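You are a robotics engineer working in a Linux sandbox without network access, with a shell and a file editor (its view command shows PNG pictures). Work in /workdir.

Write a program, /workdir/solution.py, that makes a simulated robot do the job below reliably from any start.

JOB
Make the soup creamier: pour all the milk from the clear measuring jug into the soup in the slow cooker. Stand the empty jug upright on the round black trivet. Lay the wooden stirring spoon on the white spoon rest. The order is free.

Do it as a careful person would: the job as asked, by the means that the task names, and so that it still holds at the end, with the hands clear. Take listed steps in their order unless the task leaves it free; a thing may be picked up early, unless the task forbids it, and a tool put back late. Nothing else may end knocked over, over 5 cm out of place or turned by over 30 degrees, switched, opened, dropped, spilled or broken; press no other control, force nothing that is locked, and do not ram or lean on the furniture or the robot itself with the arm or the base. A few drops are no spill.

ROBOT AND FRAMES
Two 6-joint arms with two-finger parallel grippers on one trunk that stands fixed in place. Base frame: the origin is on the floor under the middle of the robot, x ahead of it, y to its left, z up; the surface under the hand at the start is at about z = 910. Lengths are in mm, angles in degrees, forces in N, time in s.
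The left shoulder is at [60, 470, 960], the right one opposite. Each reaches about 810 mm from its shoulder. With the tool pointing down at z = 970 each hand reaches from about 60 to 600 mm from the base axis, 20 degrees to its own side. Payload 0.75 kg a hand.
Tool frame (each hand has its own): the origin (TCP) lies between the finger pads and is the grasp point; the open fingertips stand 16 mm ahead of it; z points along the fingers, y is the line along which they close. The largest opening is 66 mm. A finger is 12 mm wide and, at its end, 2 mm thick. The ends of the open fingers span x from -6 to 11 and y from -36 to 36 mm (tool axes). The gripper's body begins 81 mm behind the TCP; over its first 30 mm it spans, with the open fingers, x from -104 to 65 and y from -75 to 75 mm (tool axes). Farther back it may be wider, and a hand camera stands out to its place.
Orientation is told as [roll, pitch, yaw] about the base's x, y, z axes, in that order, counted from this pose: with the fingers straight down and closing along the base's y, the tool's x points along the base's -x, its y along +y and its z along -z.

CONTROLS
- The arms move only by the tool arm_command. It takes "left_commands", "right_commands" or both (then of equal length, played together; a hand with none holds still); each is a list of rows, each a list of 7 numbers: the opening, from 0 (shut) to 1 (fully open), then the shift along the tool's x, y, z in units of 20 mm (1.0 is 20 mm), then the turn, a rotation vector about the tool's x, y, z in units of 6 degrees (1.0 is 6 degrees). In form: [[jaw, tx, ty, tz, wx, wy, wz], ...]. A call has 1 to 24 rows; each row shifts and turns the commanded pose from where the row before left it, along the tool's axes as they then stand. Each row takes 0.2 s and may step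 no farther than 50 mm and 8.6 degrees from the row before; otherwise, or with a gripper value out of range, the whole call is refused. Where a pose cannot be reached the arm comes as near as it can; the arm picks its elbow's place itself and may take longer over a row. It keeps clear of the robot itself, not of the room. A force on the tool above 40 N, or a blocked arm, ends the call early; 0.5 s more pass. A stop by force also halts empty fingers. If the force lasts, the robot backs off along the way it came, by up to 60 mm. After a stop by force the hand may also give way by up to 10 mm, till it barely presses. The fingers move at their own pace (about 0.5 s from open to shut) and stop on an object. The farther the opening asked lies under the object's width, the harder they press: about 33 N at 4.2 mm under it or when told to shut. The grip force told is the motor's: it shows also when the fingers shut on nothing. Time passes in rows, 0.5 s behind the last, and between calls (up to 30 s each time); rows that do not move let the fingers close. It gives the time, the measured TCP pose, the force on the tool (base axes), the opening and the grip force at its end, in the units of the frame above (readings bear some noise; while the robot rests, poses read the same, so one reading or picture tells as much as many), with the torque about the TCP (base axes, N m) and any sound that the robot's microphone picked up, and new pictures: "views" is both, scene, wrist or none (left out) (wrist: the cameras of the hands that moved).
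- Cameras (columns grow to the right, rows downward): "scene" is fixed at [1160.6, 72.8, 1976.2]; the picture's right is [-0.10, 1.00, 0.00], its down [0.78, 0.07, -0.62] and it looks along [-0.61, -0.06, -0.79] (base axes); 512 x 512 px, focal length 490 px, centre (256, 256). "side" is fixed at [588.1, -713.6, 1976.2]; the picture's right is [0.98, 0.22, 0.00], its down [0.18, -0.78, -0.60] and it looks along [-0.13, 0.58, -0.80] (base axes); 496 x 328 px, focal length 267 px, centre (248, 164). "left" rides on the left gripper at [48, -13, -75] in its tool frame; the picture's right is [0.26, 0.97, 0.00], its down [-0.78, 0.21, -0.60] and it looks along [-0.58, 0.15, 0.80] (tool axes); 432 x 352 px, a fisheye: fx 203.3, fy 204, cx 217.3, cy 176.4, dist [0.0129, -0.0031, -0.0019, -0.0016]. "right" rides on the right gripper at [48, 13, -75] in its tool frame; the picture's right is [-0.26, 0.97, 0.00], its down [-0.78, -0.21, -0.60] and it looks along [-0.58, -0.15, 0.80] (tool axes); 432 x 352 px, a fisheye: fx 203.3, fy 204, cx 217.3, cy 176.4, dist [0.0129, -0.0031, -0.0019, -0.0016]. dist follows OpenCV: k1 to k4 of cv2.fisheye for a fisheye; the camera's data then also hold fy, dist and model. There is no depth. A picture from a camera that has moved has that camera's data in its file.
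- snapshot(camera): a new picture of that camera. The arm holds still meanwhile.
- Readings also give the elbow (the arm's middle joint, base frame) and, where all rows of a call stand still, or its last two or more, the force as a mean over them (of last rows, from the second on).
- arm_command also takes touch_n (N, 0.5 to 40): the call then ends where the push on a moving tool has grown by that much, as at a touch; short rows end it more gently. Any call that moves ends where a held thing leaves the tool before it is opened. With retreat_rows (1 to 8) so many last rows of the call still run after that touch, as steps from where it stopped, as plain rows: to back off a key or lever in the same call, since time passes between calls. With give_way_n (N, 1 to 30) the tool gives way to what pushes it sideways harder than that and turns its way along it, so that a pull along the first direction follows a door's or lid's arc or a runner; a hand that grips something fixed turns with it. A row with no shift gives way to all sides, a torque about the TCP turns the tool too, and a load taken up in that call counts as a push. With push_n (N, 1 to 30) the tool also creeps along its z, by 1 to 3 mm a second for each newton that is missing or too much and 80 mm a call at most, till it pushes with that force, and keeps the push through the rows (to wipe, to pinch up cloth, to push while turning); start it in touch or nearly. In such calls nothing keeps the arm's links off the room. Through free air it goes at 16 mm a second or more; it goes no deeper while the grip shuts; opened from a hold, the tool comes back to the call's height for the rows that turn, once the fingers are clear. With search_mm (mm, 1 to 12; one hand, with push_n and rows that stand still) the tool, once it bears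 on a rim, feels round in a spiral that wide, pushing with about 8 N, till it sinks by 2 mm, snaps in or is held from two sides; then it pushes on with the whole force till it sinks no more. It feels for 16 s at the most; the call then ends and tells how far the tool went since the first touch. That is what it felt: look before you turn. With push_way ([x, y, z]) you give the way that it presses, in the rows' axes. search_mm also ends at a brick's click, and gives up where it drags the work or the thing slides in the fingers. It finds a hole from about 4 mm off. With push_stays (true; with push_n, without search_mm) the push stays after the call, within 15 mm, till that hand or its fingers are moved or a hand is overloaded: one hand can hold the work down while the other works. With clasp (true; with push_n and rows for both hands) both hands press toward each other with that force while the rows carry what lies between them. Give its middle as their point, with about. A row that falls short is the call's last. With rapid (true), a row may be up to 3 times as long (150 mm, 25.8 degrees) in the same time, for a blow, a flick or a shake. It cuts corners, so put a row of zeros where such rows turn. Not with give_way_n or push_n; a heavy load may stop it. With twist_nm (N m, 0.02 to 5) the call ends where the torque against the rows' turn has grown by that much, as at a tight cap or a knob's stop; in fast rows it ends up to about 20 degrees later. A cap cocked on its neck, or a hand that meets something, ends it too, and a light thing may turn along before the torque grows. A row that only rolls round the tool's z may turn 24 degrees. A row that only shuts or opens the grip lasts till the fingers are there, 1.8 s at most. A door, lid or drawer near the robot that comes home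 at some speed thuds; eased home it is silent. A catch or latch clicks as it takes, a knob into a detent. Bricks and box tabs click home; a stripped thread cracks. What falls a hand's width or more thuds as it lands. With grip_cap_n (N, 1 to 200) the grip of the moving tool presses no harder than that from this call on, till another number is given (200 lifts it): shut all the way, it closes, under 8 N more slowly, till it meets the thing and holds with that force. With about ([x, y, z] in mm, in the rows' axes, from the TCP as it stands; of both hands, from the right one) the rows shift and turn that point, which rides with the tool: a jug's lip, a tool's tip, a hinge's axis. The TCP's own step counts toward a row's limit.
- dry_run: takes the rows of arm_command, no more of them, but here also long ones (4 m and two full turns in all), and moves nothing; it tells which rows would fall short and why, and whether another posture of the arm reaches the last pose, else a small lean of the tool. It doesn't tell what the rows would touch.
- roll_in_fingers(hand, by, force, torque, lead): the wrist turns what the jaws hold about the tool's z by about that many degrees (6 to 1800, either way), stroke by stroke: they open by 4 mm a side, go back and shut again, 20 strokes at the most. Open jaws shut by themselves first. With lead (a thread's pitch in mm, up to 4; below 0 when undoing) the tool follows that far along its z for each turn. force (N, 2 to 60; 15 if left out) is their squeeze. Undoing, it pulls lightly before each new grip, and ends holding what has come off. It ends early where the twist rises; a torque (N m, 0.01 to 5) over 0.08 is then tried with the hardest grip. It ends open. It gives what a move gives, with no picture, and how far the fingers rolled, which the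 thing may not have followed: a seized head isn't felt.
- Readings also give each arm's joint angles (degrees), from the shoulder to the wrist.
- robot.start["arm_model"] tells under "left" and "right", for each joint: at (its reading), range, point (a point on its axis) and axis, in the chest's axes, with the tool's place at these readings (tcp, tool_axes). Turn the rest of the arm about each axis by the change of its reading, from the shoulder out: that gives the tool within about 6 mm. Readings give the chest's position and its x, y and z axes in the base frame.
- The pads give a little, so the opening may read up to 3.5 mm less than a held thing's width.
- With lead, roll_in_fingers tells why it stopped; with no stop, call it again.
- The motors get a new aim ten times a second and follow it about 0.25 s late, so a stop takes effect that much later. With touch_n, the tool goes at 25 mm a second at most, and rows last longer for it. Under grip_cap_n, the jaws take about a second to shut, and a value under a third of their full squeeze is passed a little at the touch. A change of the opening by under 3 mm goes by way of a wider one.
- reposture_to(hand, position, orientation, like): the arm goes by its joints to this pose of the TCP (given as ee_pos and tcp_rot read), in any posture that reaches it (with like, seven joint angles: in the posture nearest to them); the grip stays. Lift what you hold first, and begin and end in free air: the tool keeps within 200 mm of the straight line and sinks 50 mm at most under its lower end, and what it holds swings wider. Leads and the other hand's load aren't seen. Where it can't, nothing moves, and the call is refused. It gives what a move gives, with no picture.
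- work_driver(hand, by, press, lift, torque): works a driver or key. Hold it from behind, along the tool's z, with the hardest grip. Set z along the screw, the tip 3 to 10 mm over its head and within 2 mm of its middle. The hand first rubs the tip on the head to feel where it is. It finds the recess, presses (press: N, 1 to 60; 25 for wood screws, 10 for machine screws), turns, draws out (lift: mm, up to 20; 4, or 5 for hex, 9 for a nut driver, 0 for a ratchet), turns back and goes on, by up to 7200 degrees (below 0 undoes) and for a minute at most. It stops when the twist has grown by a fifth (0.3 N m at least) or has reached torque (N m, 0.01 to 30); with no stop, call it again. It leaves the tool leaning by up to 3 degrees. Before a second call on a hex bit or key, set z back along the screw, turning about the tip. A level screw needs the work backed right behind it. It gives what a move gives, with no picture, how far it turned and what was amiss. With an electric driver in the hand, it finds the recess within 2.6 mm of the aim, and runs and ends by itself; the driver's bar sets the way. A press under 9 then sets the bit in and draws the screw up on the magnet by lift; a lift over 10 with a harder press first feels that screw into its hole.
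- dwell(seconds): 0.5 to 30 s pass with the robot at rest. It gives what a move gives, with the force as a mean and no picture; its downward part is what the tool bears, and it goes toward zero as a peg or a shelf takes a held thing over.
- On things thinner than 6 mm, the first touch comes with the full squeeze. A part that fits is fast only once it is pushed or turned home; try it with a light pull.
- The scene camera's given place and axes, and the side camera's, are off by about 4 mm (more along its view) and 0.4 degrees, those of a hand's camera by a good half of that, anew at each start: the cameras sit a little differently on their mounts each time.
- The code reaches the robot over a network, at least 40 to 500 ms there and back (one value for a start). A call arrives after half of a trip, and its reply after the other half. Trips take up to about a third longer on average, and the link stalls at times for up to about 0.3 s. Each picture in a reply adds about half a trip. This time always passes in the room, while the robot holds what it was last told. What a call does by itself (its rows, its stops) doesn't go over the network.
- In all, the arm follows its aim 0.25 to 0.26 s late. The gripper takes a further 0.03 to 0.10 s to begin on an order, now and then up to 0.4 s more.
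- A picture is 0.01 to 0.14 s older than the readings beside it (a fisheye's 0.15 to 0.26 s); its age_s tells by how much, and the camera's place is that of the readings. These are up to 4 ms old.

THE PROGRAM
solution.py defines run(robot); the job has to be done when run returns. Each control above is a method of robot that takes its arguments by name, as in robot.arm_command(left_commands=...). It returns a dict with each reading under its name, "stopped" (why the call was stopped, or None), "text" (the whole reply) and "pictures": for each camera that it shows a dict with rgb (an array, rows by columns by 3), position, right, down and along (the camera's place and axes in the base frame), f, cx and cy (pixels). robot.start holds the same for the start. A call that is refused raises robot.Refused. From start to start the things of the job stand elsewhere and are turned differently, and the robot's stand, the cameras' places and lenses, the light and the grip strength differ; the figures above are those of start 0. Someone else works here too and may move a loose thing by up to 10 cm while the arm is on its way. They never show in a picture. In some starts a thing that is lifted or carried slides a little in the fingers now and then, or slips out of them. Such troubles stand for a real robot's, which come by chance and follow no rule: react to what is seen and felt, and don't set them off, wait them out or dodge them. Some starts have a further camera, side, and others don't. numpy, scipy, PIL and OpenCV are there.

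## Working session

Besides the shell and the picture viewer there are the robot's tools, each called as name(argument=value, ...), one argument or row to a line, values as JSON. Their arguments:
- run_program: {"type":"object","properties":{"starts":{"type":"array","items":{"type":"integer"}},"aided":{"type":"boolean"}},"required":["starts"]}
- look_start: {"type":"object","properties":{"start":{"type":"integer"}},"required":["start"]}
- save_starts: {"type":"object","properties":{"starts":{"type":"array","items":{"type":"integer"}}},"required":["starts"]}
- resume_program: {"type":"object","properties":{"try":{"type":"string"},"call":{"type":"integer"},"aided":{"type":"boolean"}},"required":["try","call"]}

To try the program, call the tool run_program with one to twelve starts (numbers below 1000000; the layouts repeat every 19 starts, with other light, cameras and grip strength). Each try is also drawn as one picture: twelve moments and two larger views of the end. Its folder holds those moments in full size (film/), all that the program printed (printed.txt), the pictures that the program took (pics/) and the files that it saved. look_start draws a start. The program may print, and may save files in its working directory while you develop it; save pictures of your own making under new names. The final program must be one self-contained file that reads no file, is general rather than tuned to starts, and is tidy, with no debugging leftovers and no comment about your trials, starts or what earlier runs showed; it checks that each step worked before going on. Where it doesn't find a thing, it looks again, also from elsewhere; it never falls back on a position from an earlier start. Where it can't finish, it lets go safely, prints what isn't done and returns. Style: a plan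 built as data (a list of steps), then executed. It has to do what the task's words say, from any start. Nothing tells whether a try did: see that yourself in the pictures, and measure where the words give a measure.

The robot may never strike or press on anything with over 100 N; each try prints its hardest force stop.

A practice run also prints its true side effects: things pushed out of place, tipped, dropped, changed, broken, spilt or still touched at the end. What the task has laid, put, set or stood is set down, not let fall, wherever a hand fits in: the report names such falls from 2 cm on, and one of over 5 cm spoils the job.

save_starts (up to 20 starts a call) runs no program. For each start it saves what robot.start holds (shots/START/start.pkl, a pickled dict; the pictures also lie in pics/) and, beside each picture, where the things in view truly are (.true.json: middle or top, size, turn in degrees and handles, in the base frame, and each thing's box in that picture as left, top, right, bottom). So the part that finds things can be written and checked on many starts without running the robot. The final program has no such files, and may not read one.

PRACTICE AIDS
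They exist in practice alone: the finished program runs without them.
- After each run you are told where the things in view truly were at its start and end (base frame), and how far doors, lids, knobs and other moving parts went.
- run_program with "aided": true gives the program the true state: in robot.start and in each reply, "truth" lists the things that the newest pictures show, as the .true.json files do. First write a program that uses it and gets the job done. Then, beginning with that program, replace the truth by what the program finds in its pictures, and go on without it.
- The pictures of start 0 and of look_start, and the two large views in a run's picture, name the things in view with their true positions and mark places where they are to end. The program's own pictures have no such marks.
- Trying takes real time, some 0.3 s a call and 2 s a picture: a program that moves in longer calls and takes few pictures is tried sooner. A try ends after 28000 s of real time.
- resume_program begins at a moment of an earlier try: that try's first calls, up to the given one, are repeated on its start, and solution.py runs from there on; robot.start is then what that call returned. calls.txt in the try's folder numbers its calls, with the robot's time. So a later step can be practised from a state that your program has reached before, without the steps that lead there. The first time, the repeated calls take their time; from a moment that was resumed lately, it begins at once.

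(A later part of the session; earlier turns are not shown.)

```bash
cd /workdir && sed -n '/#38 right/,/#39 right/p' runs/019_start40/log.txt | cut -c1-150;  sed -n '/#48 right/,/#49 right/p' runs/019_start40/log.txt | cut -c1-150 | tail -8; sed -n '/#23 right/,/#24 right/p' runs/018_start40/log.txt | cut -c1-150 | tail -7
```

```text
   #38 right track wooden spoon [ 517.3 -403.2  930.8  -96.7   -6.8   -1.5] merit 1.00 fit 1.00 shown 0.65 col 0.89 true [ 514. -405.  931.] yaw -98.0
   lower to 944.8
   right lower t 216 [ 513.8 -439.4  983.1] err [ -0.3   1.5 -19.3] F [13.1, 1.2, 0.4] tw 0.01 gf 0.1 w 33.1 q [  4.  20.  78.   0.  82. -79.]   
   right lower t 216 [ 514.7 -439.2  981.3] err [  0.6   1.7 -17.1] F [19.7, 2.4, 3.7] tw 0.05 gf 0.0 w 33.1 q [  4.  20.  78.   0.  82. -79.]   
   right lower t 217 [ 514.4 -439.6  978.2] err [  0.3   1.3 -16.2] F [18.6, 1.5, 3.7] tw 0.05 gf 0.0 w 33.1 q [  4.  20.  79.   0.  81. -79.]   
   right lower t 218 [ 513.7 -439.9  974.1] err [ -0.4   1.  -16.3] F [19.2, 1.9, 2.5] tw 0.03 gf 0.1 w 33.1 q [  4.  20.  80.   0.  80. -79.]   
   right lower t 219 [ 514.1 -439.9  971.8] err [ -0.    1.  -14.6] F [17.4, 1.2, 3.3] tw -0.01 gf 0.2 w 33.1 q [  4.  20.  80.   0.  80. -79.]   
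   right lower t 220 [ 513.7 -440.2  968.8] err [ -0.4   0.7 -13.6] F [15.9, 1.1, 3.9] tw 0.01 gf 0.0 w 33.1 q [  4.  20.  81.   0.  79. -79.]   
   right lower t 220 [ 514.2 -440.4  966.1] err [  0.1   0.5 -12.3] F [14.1, 1.0, 4.2] tw 0.02 gf 0.0 w 33.1 q [  4.  20.  81.   0.  78. -79.]   
   right lower t 221 [ 513.2 -440.5  961.8] err [ -0.9   0.4 -12.6] F [14.1, 2.3, 3.7] tw 0.01 gf 0.1 w 33.1 q [  4.  20.  82.   0.  78. -79.]   
   right lower t 222 [ 513.5 -440.9  960. ] err [ -0.6   0.  -10.4] F [13.0, 1.8, 3.2] tw -0.00 gf 0.0 w 33.1 q [  4.  20.  82.   0.  77. -79.]   
   right lower t 223 [ 513.7 -441.2  956.5] err [-0.4 -0.3 -9.9] F [12.0, 1.8, 4.2] tw -0.04 gf 0.0 w 33.1 q [  4.  20.  83.   0.  76. -80.]   
   right lower t 224 [ 513.9 -441.2  954.4] err [-0.2 -0.3 -8. ] F [9.9, 0.8, 4.1] tw -0.01 gf 0.0 w 33.1 q [  4.  20.  83.   0.  75. -80.]   
   right lower t 224 [ 513.3 -441.1  950.6] err [-0.8 -0.2 -7.8] F [10.2, 1.6, 3.5] tw 0.01 gf 0.1 w 33.1 q [  4.  20.  84.   0.  74. -80.]   
   right lower t 225 [ 513.6 -441.2  948.6] err [-0.5 -0.3 -5.8] F [7.4, 0.9, 5.1] tw 0.01 gf 0.0 w 33.1 q [  4.  20.  85.   0.  74. -80.]   
   right lower t 226 [ 514.2 -441.2  946.5] err [ 0.1 -0.3 -3.9] F [5.7, 0.3, 5.6] tw -0.01 gf 0.2 w 33.1 q [  4.  20.  85.   0.  73. -80.]   
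   right lower t 227 [ 511.8 -441.   946.3] err [ -2.3  -0.1 -12.1] F [-9.1, -1.2, -4.3] tw 0.02 gf 0.0 w 33.1 q [  4.  20.  85.   0.  74. -80.]   
   #39 right track wooden spoon [ 517.4 -400.5  926.1  -96.6   -2.8    0.1] merit 0.71 fit 0.71 shown 0.82 col 0.73 true [ 516. -405.  931.] yaw -99.0
   right lower t 284 [ 509.3 -441.4  949.8] err [ 0.6 -0.1  7.5] F [3.4, -0.4, 6.5] tw -0.00 gf 0.0 w 33.0 q [  4.  19.  86.   0.  74. -83.]   
   right lower t 285 [ 509.3 -441.5  946.1] err [ 0.6 -0.2  7.8] F [3.0, 0.2, 5.8] tw -0.01 gf 0.0 w 33.0 q [  4.  19.  86.   0.  73. -83.]   
   right lower t 286 [ 509.2 -441.4  942.1] err [ 0.5 -0.1  7.8] F [3.6, -0.1, 6.5] tw -0.00 gf 0.0 w 33.0 q [  4.  19.  87.   0.  72. -83.]   
   right lower t 287 [ 509.7 -441.4  938.2] err [ 1.  -0.1  7.9] F [2.7, 0.0, 7.0] tw -0.01 gf 0.1 w 33.0 q [  4.  20.  87.   0.  72. -83.]   
   right lower t 288 [ 509.9 -441.3  936.5] err [ 1.2  0.  10.2] F [9.8, -0.4, 14.1] tw 0.04 gf 0.7 w 33.0 q [  4.  20.  87.   0.  71. -83.]   
   right lower t 288 [ 510.1 -441.4  936.3] err [ 1.4 -0.1 14. ] F [7.3, 0.2, 18.2] tw 0.05 gf 0.8 w 33.0 q [  4.  19.  87.   0.  71. -83.]   
   right lower t 289 [ 509.9 -441.3  936.7] err [1.2 0.  6.4] F [1.6, 0.3, 6.3] tw 0.01 gf 0.4 w 33.0 q [  4.  19.  87.   0.  71. -83.]   
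   #49 right track wooden spoon [ 508.5 -402.9  927.9  -92.4   -3.2    1.8] merit 0.70 fit 0.70 shown 0.76 col 0.72 true [ 508. -408.  932.] yaw -94.0
   right lower t 136 [ 515.1 -442.5  960.1] err [ 0.8  0.3 -3.8] F [11.6, 0.9, 4.1] tw 0.01 gf 0.1 w 41.9 q [  3.  20.  82.   0.  76. -79.]   
   right lower t 137 [ 515.9 -442.4  959.2] err [ 1.6  0.4 -0.7] F [9.1, 0.0, 4.6] tw -0.03 gf 0.0 w 41.9 q [  3.  20.  82.   0.  76. -79.]   
   right lower t 137 [ 515.1 -442.6  955.5] err [ 0.8  0.2 -0.4] F [8.9, -0.6, 5.5] tw -0.01 gf 0.2 w 41.9 q [  3.  20.  83.   0.  75. -79.]   
   right lower t 138 [ 515.5 -442.6  953.1] err [1.2 0.2 1.2] F [7.3, 0.8, 6.2] tw -0.01 gf 0.0 w 41.9 q [  3.  20.  84.   0.  74. -79.]   
   right lower t 139 [ 516.  -442.6  951.2] err [1.7 0.2 3.3] F [4.4, -0.1, 6.7] tw -0.05 gf 0.0 w 41.9 q [  3.  20.  84.   0.  74. -79.]   
   right lower t 140 [ 513.1 -442.7  950.7] err [-1.2  0.1 -5.2] F [-11.6, -1.0, -5.8] tw 0.01 gf 0.0 w 41.9 q [  3.  20.  84.   0.  75. -79.]   
   #24 right track wooden spoon [ 514.8 -407.8  928.   -97.1   -1.5    2.9] merit 0.67 fit 0.67 shown 0.79 col 0.72 true [ 514. -407.  931.] yaw -98.0
```

```bash
cd /workdir && ls && wc -l src/*.py && cat src/c_arm.py
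```

```text
build.sh
dev
pics
runs
shots
solution.py
src
src_v12
src_v14
start0
  103 src/a_geom.py
  397 src/b_vision.py
  142 src/c_arm.py
  450 src/d_job.py
 1092 total
# ---------------------------------------------------------------- the arms

FULL_OPENING = 66.0
SHUT = 0.8              # under this width, the fingertips have met
EASY_STRETCH = 0.91     # on a straighter arm, the friction of the joints reads as a blow


class Trouble(Exception):
    """A step did not work."""


@dataclass
class Load:
    """A thing in a hand."""
    name: str
    grip: np.ndarray        # the hand's pose in the thing's frame
    origin: np.ndarray      # where the thing was taken from
    hooked: bool            # it hangs on a finger by a handle, even when the fingertips meet


def between(start, end, mm, degrees):
    """Poses on the straight way from start to end, no farther apart than mm and degrees."""
    change = difference(end, start)
    count = int(max(1, np.ceil(np.linalg.norm(change[:3]) / mm), np.ceil(np.linalg.norm(change[3:]) / degrees)))
    return [nudged(start, change * (i + 1) / count) for i in range(count)]


class Arm:
    """One arm, moved by poses in the base frame."""

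    def __init__(self, robot, side):
        self.robot, self.side, self.reading = robot, side, robot.start
        self.aim = self.home = self.pose
        self.opening, self.load = FULL_OPENING, None
        model = robot.start["arm_model"][side]
        shoulder, elbow, wrist = (np.array(model["point"][i]) for i in (1, 3, 5))
        self.shoulder = shoulder + robot.start["chest position"]
        self.links = [np.linalg.norm(link) for link in (elbow - shoulder, wrist - elbow, model["tcp"] - wrist)]

    @property
    def pose(self):
        roll, pitch, yaw = self.reading[self.side + "_tcp_rot"]
        return shift(*self.reading[self.side + "_ee_pos"]) @ turn(z=yaw) @ turn(y=pitch) @ turn(x=roll) @ turn(y=180)

    @property
    def width(self):
        return self.reading[self.side + "_gripper_width"]

    @property
    def twist(self):
        return np.dot(self.reading[self.side + "_torque"], self.pose[:3, 2])

    def inward(self, point):
        """The level direction from a point to the shoulder."""
        return unit((self.shoulder - point) * (1, 1, 0))

    def stretch(self, pose):
        """The wrist's distance from the shoulder, as a share of the straight arm."""
        return np.linalg.norm(carry(pose, (0, 0, -self.links[2])) - self.shoulder) / sum(self.links[:2])

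    def within_reach(self, pose):
        """A pose in free air, drawn toward the shoulder as far as the arm needs."""
        nearer = [shift(*self.inward(place(pose)) * mm) @ pose for mm in range(0, 300, 5)]
        return next((near for near in nearer if self.stretch(near) < EASY_STRETCH), pose)

    def rows(self, poses):
        steps = [inverse(before) @ pose for before, pose in zip([self.aim, *poses], poses)]
        return [[self.opening / FULL_OPENING, *(place(step) / 20).tolist(), *(rotation_vector(step) / 6).tolist()]
                for step in steps]

    def play(self, poses):
        """Go through the poses, one a row, watching the way and the grip."""
        for batch in (poses[i:i + 24] for i in range(0, len(poses), 24)):
            self.reading = self.robot.arm_command(**{self.side + "_commands": self.rows(batch)})
            stopped, short = self.reading["stopped"], re.search(r"out of reach\D*(\d+)", self.reading["text"])
            last_reached = [self.aim, *batch][int(short[1]) - 1 if short else -1]
            self.aim = self.pose if stopped or short else last_reached
            if self.load and not self.load.hooked and (self.width < SHUT or "left the tool" in (stopped or "")):
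                lost, self.load = self.load, None
                raise Trouble(f"the {lost.name} slipped out of the {self.side} hand")
            if short and not stopped:
                self.reposture(last_reached)
            if stopped or short:
                raise Trouble(f"the {self.side} arm did not get there: {stopped or 'out of reach'}")

    def reposture(self, pose):
        """Go to a pose by the joints, which also makes the commanded pose known again."""
        angles = Rotation.from_matrix((pose @ turn(y=180))[:3, :3]).as_euler("xyz", degrees=True)
        self.reading = self.robot.reposture_to(hand=self.side, position=place(pose).tolist(), orientation=angles.tolist(),
                                               like=list(self.reading[self.side + "_joint angles"]))
        self.aim = pose

    def move(self, *targets, mm=20, degrees=6):
        self.play([pose for start, end in zip([self.aim, *targets], targets) for pose in between(start, end, mm, degrees)])

    def swing(self, target, **pace):
        """Move, taking a wide turn by way of facing ahead, where the wrist has room."""
        start, end = facing(self.aim), facing(target)
        halfway = shift(*(place(self.aim) + place(target)) / 2) @ pointing((start + end) / 2, 90)
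        self.move(*([halfway] if abs(end - start) > 150 else []), target, **pace)

    def settle(self, target):
        """Make up for the soft joints until the hand rests at the target."""
        for _ in range(4):
            error = difference(target, self.pose)
            if np.linalg.norm(error[:3]) < 1.5 and np.linalg.norm(error[3:]) < 1.5:
                break
            self.move(nudged(self.aim, error), mm=10)

    def lower(self, height):
        """Sink straight down until something bears the hand, which is to be at about that height."""
        heights = [place(self.pose)[2]] * 2
        while heights[-1] > height - 20:
            self.move(shift(z=-4) @ self.aim)
            heights.append(place(self.pose)[2])
            pressing = self.reading[self.side + "_force"][2] > 18 or len(heights) > 50
            if pressing and heights[-1] > height + 20:
                self.move(shift(z=40) @ self.aim, mm=10)
                raise Trouble(f"something is in the {self.side} hand's way")
            if pressing or (heights[-1] < height + 12 and heights[-3] - heights[-1] < 4.6):
                self.move(shift(z=8) @ self.aim)
                return
        if self.width < SHUT:
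            self.load = None
        raise Trouble(f"the {self.side} hand found nothing to bear it")

    def wait(self, seconds):
        self.play([self.aim] * round(seconds / 0.2))

    def set_opening(self, opening):
        self.opening = opening
        self.wait(0.8)

    def look(self):
        self.wait(0.2)
        return View(self.robot.snapshot(camera=self.side)["pictures"][self.side], self.pose, self.width)

    def park(self):
        self.opening = FULL_OPENING
        self.swing(self.home, mm=25, degrees=7)
```

```bash
cd /workdir && cat src/d_job.py
```

```text
# ---------------------------------------------------------------- finding things in the room

FITS = 0.6              # the least fit that confirms a thing where it is expected
FARTHEST_PUSH = 130.0   # by someone else, with the cameras' error
LOOKOUTS = {"left": [(400, 150), (400, -50), (380, 350), (300, 100)],
            "right": [(450, -350), (420, -150), (450, -550), (300, -350)]}


class Job:
    """The robot, and where it last saw each thing."""

    def __init__(self, robot):
        self.robot = robot
        self.left, self.right = Arm(robot, "left"), Arm(robot, "right")
        self.cameras = [name for name in robot.start["pictures"] if name not in ("left", "right")]
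        self.seen, self.camera_errors = {}, {}
        self.jug = FULL_JUG

    def view_of(self, shape, view):
        """The view without what is known to cover a thing."""
        if shape is not CROCK and CROCK.name in self.seen and not view.on_hand:
            view.hide(carry(self.seen[CROCK.name], oval(*CROCK_OUTSIDE, CROCK_HEIGHT)))
        if shape is TRIVET and self.left.load and not view.on_hand:
            view.hide(carry(self.left.pose @ inverse(self.left.load.grip), oval(JUG_MOUTH, JUG_MOUTH, JUG_HEIGHT)))
        if shape is REST and SPOON.name in self.seen:
            hide_spoon(view, self.seen[SPOON.name])
        return view

    def fixed_sightings(self, shape):
        """The poses at which the fixed cameras surely see a thing, by camera, the surest first."""
        found = {camera: search(self.view_of(shape, View(self.robot.snapshot(camera=camera)["pictures"][camera])), shape)
                 for camera in self.cameras}
        return {camera: levelled(found[camera].pose) for camera in sorted(found, key=lambda camera: -found[camera].merit)
                if found[camera].merit > shape.sure}

    def sightings_nearby(self, shape):
        return {camera: pose for camera, pose in self.fixed_sightings(shape).items()
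                if flat_distance(pose, self.seen[shape.name]) < FARTHEST_PUSH}

    def guesses(self, arm, shape):
        """Where a thing may be: by the fixed cameras, where it just was, then by the hand's camera."""
        yield from self.fixed_sightings(shape).values()
        if shape.name in self.seen:
            yield levelled(self.seen[shape.name])
        for x, y in LOOKOUTS[arm.side]:
            arm.swing(arm.within_reach(shift(x, y, TABLE) @ pointing(0, 60) @ shift(z=-330)))
            sighting = search(self.view_of(shape, arm.look()), shape)
            if sighting.merit > shape.sure - 0.1:
                yield levelled(sighting.pose)

    def find(self, arm, shape, viewpoint):
        """A thing's pose as the hand's camera sees it from a viewpoint that goes with it, following it if it moves."""
        for guess in self.guesses(arm, shape):
            for _ in range(3):
                if np.linalg.norm(place(guess) - arm.shoulder) > sum(arm.links):
                    break
                arm.swing(arm.within_reach(viewpoint(guess)))
                pose = spot(self.view_of(shape, arm.look()), shape, guess)
                if pose is None:
                    break
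                if flat_distance(pose, guess) < 50:
                    self.seen[shape.name] = pose
                    return pose
                guess = levelled(pose)
        raise Trouble(f"the {shape.name} is not to be found")

    def watch(self, shape):
        """Learn the fixed cameras' errors at a thing that the hand has just measured."""
        errors = {camera: difference(pose, self.seen[shape.name]) for camera, pose in self.sightings_nearby(shape).items()}
        likely = {camera: error for camera, error in errors.items() if np.linalg.norm(error[:2]) < 40}
        if errors and not likely:
            raise Trouble(f"the {shape.name} is no longer where it was")
        self.camera_errors.update(likely)

    def has_moved(self, shape):
        """Whether the fixed cameras show the watched thing at a new place, which is then noted."""
        poses = [nudged(pose, -self.camera_errors[camera]) for camera, pose in self.sightings_nearby(shape).items()
                 if camera in self.camera_errors]
        moved = bool(poses) and all(flat_distance(pose, self.seen[shape.name]) > 8 for pose in poses)
        if moved:
            self.seen[shape.name] = poses[0]
        return moved


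def confirm(view, shape, pose, reach):
    """The pose of a thing that has to be within reach of where it was seen before."""
    sighting = track(view, shape, pose, (reach,) * 3, (reach, reach, reach / 2, 3, 3, reach / 10))
    if sighting.fit < FITS or distance(sighting.pose, pose) > 1.5 * reach:
        raise Trouble(f"the {shape.name} is no longer where it was")
    return sighting.pose


def close_in(arm, shape, pose, stations):
    """Go by stations (the hand's pose in the thing's frame, and how far off the thing may be), looking at each."""
    for station, reach in stations:
        hand = arm.within_reach(pose @ station)
        arm.swing(hand, mm=15)
        arm.settle(hand)
        pose = confirm(arm.look(), shape, pose, reach)
    return pose


def grasp(arm, shape, pose, grip, widths):
    arm.set_opening(0)
    arm.wait(0.6)
    if not widths[0] < arm.width < widths[1]:
        raise Trouble(f"the fingers missed the {shape.name}")
    arm.load = Load(shape.name, grip, pose, shape.has_handle)


def release(arm, opening):
    arm.load = None
    arm.set_opening(opening)


def overview(pose):
    return shift(*place(pose)) @ pointing(0, 70) @ shift(z=-250)


# ---------------------------------------------------------------- the spoon

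SPOON_NECK = shift(36, 0, 17)       # the grasp point, with the fingertips level with the spoon's underside
SPOON_CARRIED, SPOON_HOVER = 120.0, 35.0
SPOON_ON_REST = shift(x=-32, z=16)


def spoon_grip(*places):
    """The hand's pose in the spoon's frame: the camera over its bowl, if the wrist turns so far at all the places."""
    over_bowl = all(-120 < wrap(yaw_of(pose) + 180) < 160 for pose in places)
    return SPOON_NECK @ pointing(180 if over_bowl else 0, 90)


def leaning(arm, spoon, grip):
    """The grip, rolled about the spoon as far as the arm's reach needs."""
    grips = [turn(x=lean) @ grip for lean in range(-26, 27, 2)]
    return min(grips, key=lambda rolled: (max(arm.stretch(spoon @ rolled @ shift(z=-SPOON_HOVER)), EASY_STRETCH),
                                          abs(rolled[1, 2])))


def close_in_from_above(arm, shape, pose, grip):
    return close_in(arm, shape, pose, [(grip @ shift(x=35, z=-SPOON_CARRIED), 27), (grip @ shift(z=-SPOON_HOVER), 15)])


def measure_rest(job):
    """The hand's camera measures the rest from where the spoon will be laid, since a held spoon hides it."""
    arm = job.right
    if arm.load:
        return
    rest = levelled(job.find(arm, REST, overview))
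    grip = SPOON_ON_REST @ leaning(arm, rest @ SPOON_ON_REST, spoon_grip(rest))
    arm.opening = FULL_OPENING
    rest = close_in_from_above(arm, REST, rest, grip)
    job.seen[REST.name] = shift(z=TABLE - place(rest)[2]) @ levelled(rest)
    arm.move(arm.within_reach(shift(x=-80, z=SPOON_CARRIED) @ arm.aim))
    job.watch(REST)


def pick_up_spoon(job):
    arm = job.right
    if arm.load:
        return
    spoon = levelled(job.find(arm, SPOON, overview))
    upright = spoon_grip(spoon, job.seen[REST.name])
    grip = leaning(arm, spoon, upright)
    arm.opening = 33.0 if flat_distance(spoon, job.seen[REST.name]) < 45 else 42.0     # to fit inside the rest
    spoon = levelled(close_in_from_above(arm, SPOON, spoon, grip))
    arm.settle(shift(z=SPOON_HOVER) @ spoon @ grip)
    arm.lower(place(spoon @ grip)[2] - 3)
    grasp(arm, SPOON, levelled(confirm(arm.look(), SPOON, spoon, 9)), upright, (12, 30))
    arm.move(arm.aim @ shift(z=-SPOON_CARRIED), mm=10)


def bring_spoon(arm, spoon):
    """Carry the spoon to a little over a place, and tell the hand's height when it lies there."""
    hand = spoon @ leaning(arm, spoon, arm.load.grip)
    arm.move(arm.aim @ shift(z=min(0, place(arm.aim)[2] - TABLE - SPOON_CARRIED)), mm=10)
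    arm.swing(arm.within_reach(hand @ shift(z=-SPOON_CARRIED)), mm=15)
    arm.move(shift(z=SPOON_HOVER) @ hand, mm=10)
    arm.settle(shift(z=SPOON_HOVER) @ hand)
    return place(hand)[2]


def set_spoon_down(arm, height):
    arm.lower(height)
    release(arm, arm.width + 10)
    arm.move(arm.aim @ shift(z=-SPOON_CARRIED), mm=10)


def lay_spoon(job):
    job.has_moved(REST)
    for _ in range(3):
        height = bring_spoon(job.right, job.seen[REST.name] @ SPOON_ON_REST)
        if not job.has_moved(REST):
            break
    set_spoon_down(job.right, height)


def put_spoon_back(job):
    set_spoon_down(job.right, bring_spoon(job.right, job.right.load.origin))


def check_spoon(job):
    arm, rest = job.right, levelled(job.seen[REST.name])
    arm.opening = FULL_OPENING
    arm.swing(arm.within_reach(overview(rest)))
    view = arm.look()
    spoon = spot(view, SPOON, rest @ SPOON_ON_REST)
    if spoon is None:
        raise Trouble("the spoon is not seen")
    job.seen[SPOON.name] = spoon
    hide_spoon(view, spoon)
    rest = track(view, REST, levelled(spoon) @ inverse(SPOON_ON_REST), (21, 21, 12))
    bowl, handle = carry(inverse(rest.pose) @ spoon, [(110, 0, 0), (-60, 0, 0)])
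    if rest.fit < FITS or not 30 < bowl[0] < 115 or abs(bowl[1]) > 20 or abs(handle[1]) > 20:
        raise Trouble("the spoon does not lie well on its rest")
    job.seen[REST.name] = rest.pose


# ---------------------------------------------------------------- the jug

HANDLE_GRIP = shift(95.5, 0, 100)
LIP = shift(-JUG_MOUTH - SPOUT, 0, JUG_HEIGHT)
JUG_CARRIED = TABLE + CROCK_HEIGHT + 55     # the height of its lowest point over the slow cooker
JUG_HOVER = 45.0
JUG_DROP = 40.0     # the soft arm comes down this far before a look, so that it hangs as it will when lowering
LAST_TILT = 105
FULL_JUG_TWIST = 0.28     # N m, of its weight about the fingers


def crock_view(crock):
    return shift(*place(crock)) @ shift(x=-150, z=CROCK_HEIGHT) @ pointing(0, 45) @ shift(z=-250)


def find_crock(job):
    found = list(job.fixed_sightings(CROCK).values())
    if found:
        agreed = [place(pose) for pose in found if flat_distance(pose, found[0]) < 50]
        job.seen[CROCK.name] = shift(*np.mean(agreed, 0)[:2], TABLE) @ turn(z=yaw_of(found[0]))
    elif CROCK.name not in job.seen:
        job.find(job.left, CROCK, crock_view)


def clear_of_crock(job, jug):
    """The jug's pose, shifted to where it can rise past the slow cooker's rim and lid clips."""
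    return shift(*way_out(place(jug), job.seen[CROCK.name], (-110, 110), 240)) @ jug


def carried(job, jug):
    """The hand's pose with the jug high over a place."""
    return job.left.within_reach(shift(z=JUG_CARRIED + 10 - place(jug)[2]) @ clear_of_crock(job, jug) @ job.left.load.grip)


def jug_view(jug):
    return shift(*place(jug)) @ shift(z=JUG_HEIGHT / 2) @ pointing(0, 50) @ shift(z=-260)


def pick_up_jug(job):
    """One finger goes between the handle and the wall; the hand comes from the side of the robot."""
    arm = job.left
    if arm.load:
        return
    jug = levelled(job.find(arm, job.jug, jug_view))
    across_handle = min((-90, 90), key=lambda yaw: abs(wrap(yaw_of(jug) + yaw - heading(-arm.inward(place(jug))))))
    steep, grip = (HANDLE_GRIP @ pointing(across_handle, dip) for dip in (45, 15))
    jug = close_in(arm, job.jug, jug, [(steep @ shift(z=-150), 27), (grip @ shift(z=-95), 21), (grip @ shift(z=-45), 12)])
    arm.set_opening(36.0)
    jug = close_in(arm, job.jug, jug, [(grip @ shift(z=4), 9)])
    grasp(arm, job.jug, jug, grip @ shift(z=4), (2.5, 14))


def lift_jug(job):
    arm = job.left
    if place(arm.aim)[2] < JUG_CARRIED + 50:
        jug = levelled(arm.pose @ inverse(arm.load.grip))
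        arm.move(shift(z=40) @ arm.aim, mm=5)
        arm.move(shift(z=60) @ clear_of_crock(job, jug) @ arm.load.grip, carried(job, jug), mm=15)
        if job.jug is FULL_JUG and arm.width < SHUT and abs(arm.twist) < FULL_JUG_TWIST / 2:
            arm.load = None
            raise Trouble("the jug slipped out of the left hand")


def pouring(job, tilt, back):
    """The hand's pose with the jug tilted, its lip that far from the soup's middle, turned to spare the arm's reach."""
    arm, middle = job.left, place(job.seen[CROCK.name])
    under_lip = JUG_HEIGHT * np.cos(np.radians(tilt)) - (JUG_MOUTH + SPOUT - JUG_FOOT) * np.sin(np.radians(tilt))
    lip = middle + arm.inward(middle) * (back + max(0, 50 - tilt))
    poses = [shift(*lip[:2], JUG_CARRIED + max(0, under_lip)) @ turn(z=yaw) @ turn(y=-tilt) @ inverse(LIP) @ arm.load.grip
             for yaw in range(360)]
    return min(poses, key=arm.stretch)


def pour_milk(job):
    arm = job.left
    if job.jug is EMPTY_JUG:
        return
    arm.move(pouring(job, 0, 60), mm=12, degrees=3)
    find_crock(job)
    back = next((back for back in range(25, 55, 5) if arm.stretch(pouring(job, 60, back)) < 0.95), 55)
    arm.move(*(pouring(job, tilt, back) for tilt in range(0, 61, 10)), mm=10, degrees=3)
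    arm.move(*(pouring(job, tilt, back) for tilt in range(65, LAST_TILT + 1, 5)), mm=6, degrees=1.3)
    arm.wait(4)
    if tilt_of(arm.pose @ inverse(arm.load.grip)) < 95:
        raise Trouble("the jug did not tip far enough")
    job.jug = EMPTY_JUG
    arm.move(*(pouring(job, tilt, back) for tilt in range(LAST_TILT - 15, -1, -15)), mm=15, degrees=4)


def trivet_view(trivet):
    return shift(*place(trivet)) @ shift(z=70) @ pointing(65, 50) @ shift(z=-320)


def see_trivet(job, view):
    trivet = spot(view, TRIVET, job.seen[TRIVET.name])
    if trivet is None:
        raise Trouble("the trivet is no longer in view")
    job.seen[TRIVET.name] = trivet
    return trivet


def place_on_trivet(job, trivet):
    """The jug's place: the trivet's middle, or a little off it if the spoon's handle reaches there."""
    middle = place(trivet) + (0, 0, TRIVET_HEIGHT)
    if SPOON.name not in job.seen:
        return middle
    aside = way_out(middle, job.seen[SPOON.name], (-150, 150), 92)
    return middle + unit(aside) * min(25, np.linalg.norm(aside))


def stand_jug(job):
    """The left hand carries, while the right hand's camera tells how the jug hangs over the trivet."""
    arm, watcher = job.left, job.right
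    trivet = job.find(watcher, TRIVET, trivet_view)
    goal = place_on_trivet(job, trivet)
    handle_side = np.sign(wrap(-facing(arm.load.grip)))
    yaw = heading(-arm.inward(goal)) + 120 * handle_side
    jug, hanging = (shift(*goal[:2], height + JUG_HOVER) @ turn(z=yaw) for height in (TABLE + TRIVET_HEIGHT, goal[2]))
    arm.move(carried(job, jug), clear_of_crock(job, shift(z=JUG_DROP) @ jug) @ arm.load.grip, mm=18, degrees=5)
    hand = jug @ arm.load.grip
    for looks_left in range(4, -1, -1):
        arm.move(shift(z=JUG_DROP) @ hand, hand, mm=10, degrees=3)
        view = watcher.look()
        trivet = see_trivet(job, view)
        over = track(view, job.jug, hanging, (45, 45, 27), (30, 30, 15, 6, 6, 10))
        hanging = over.pose if over.merit > job.jug.sure - 0.1 else hanging
        upright = trivet @ turn(z=yaw_of(hanging) - yaw_of(trivet))
        miss = np.r_[place_on_trivet(job, trivet) + (0, 0, JUG_HOVER) - place(hanging), difference(upright, hanging)[3:]]
        if not looks_left or np.linalg.norm(miss[:2]) < 8 and abs(miss[2]) < 15 and np.linalg.norm(miss[3:]) < 3.5:
            break
        hand, hanging = nudged(hanging, miss) @ inverse(hanging) @ hand, nudged(hanging, miss)
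    set_jug_down(arm, place(hanging)[2] - place(trivet)[2] - TRIVET_HEIGHT)


def set_jug_down(arm, gap):
    """Lower the jug through the gap under it until it stands, and take the hand out of its handle."""
    arm.lower(place(arm.pose)[2] - gap)
    release(arm, 38.0)
    arm.move(shift(*unit(arm.aim[:3, 2] * (1, 1, 0)) * -45) @ arm.aim, mm=6)
    arm.move(arm.aim @ shift(z=-50), mm=12)
    arm.park()


def put_jug_back(job):
    arm, jug = job.left, job.left.load.origin
    above = shift(z=JUG_HOVER) @ jug
    arm.move(carried(job, jug), clear_of_crock(job, above) @ arm.load.grip, above @ arm.load.grip, mm=15, degrees=4)
    arm.settle(above @ arm.load.grip)
    set_jug_down(arm, JUG_HOVER)


def check_jug(job):
    arm = job.right
    arm.swing(arm.within_reach(trivet_view(job.seen[TRIVET.name])))
    view = arm.look()
    trivet = see_trivet(job, view)
    empty, full = (search(view, shape, around(trivet, 200), place(trivet)[2] + TRIVET_HEIGHT) for shape in (EMPTY_JUG, FULL_JUG))
    if max(empty.merit, full.merit) < EMPTY_JUG.sure - 0.05:
        raise Trouble("the jug is not seen standing on the trivet")
    job.seen[EMPTY_JUG.name] = empty.pose
    if full.merit > empty.merit + 0.05:
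        job.jug = FULL_JUG
        raise Trouble("there is still milk in the jug")
    if flat_distance(empty.pose, trivet) > TRIVET_RADIUS - JUG_FOOT:
        raise Trouble("the jug stands off the trivet's middle")


# ---------------------------------------------------------------- the plan

ATTEMPTS = 6


@dataclass(frozen=True)
class Chore:
    """A part of the job. When one of its steps fails, the hands draw back and it begins anew."""
    words: str
    steps: tuple
    check: Callable
    put_back: Callable


PLAN = [
    Chore("lay the spoon on the spoon rest",
          (measure_rest, pick_up_spoon, lay_spoon), check_spoon, put_spoon_back),
    Chore("pour the milk into the soup and stand the jug on the trivet",
          (find_crock, pick_up_jug, lift_jug, pour_milk, stand_jug), check_jug, put_jug_back),
]


def attempt(job, *steps):
    """Run the steps in turn, as far as they work; tells whether all did."""
    for step in steps:
        try:
            step(job)
        except (Trouble, job.robot.Refused) as trouble:
            print(f"{step.__name__.replace('_', ' ')}: {trouble}")
            return False
    return True


def draw_back(job):
    """Free the empty hands from whatever they are at."""
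    for arm in (job.left, job.right):
        if not arm.load and distance(arm.aim, arm.home) > 1:
            arm.set_opening(max(arm.opening, 36.0))
            if place(arm.aim)[2] < TABLE + 170:
                arm.move(arm.within_reach(arm.aim @ shift(z=-90)), mm=10)
            arm.park()


def park(job):
    for arm in (job.left, job.right):
        if not arm.load and distance(arm.aim, arm.home) > 1:
            arm.park()


def carry_out(job, chore):
    for _ in range(ATTEMPTS):
        if attempt(job, *chore.steps, chore.check, park):
            return True
        attempt(job, draw_back)
    if job.left.load or job.right.load:
        attempt(job, chore.put_back, park)
    return False


def run(robot):
    job = Job(robot)
    done = [carry_out(job, chore) for chore in PLAN]
    for chore, worked in zip(PLAN, done):
        still_holds = worked and (chore is PLAN[-1] or attempt(job, chore.check, park) or carry_out(job, chore))
        print(f"{'Done' if still_holds else 'NOT DONE'}: {chore.words}.")
```

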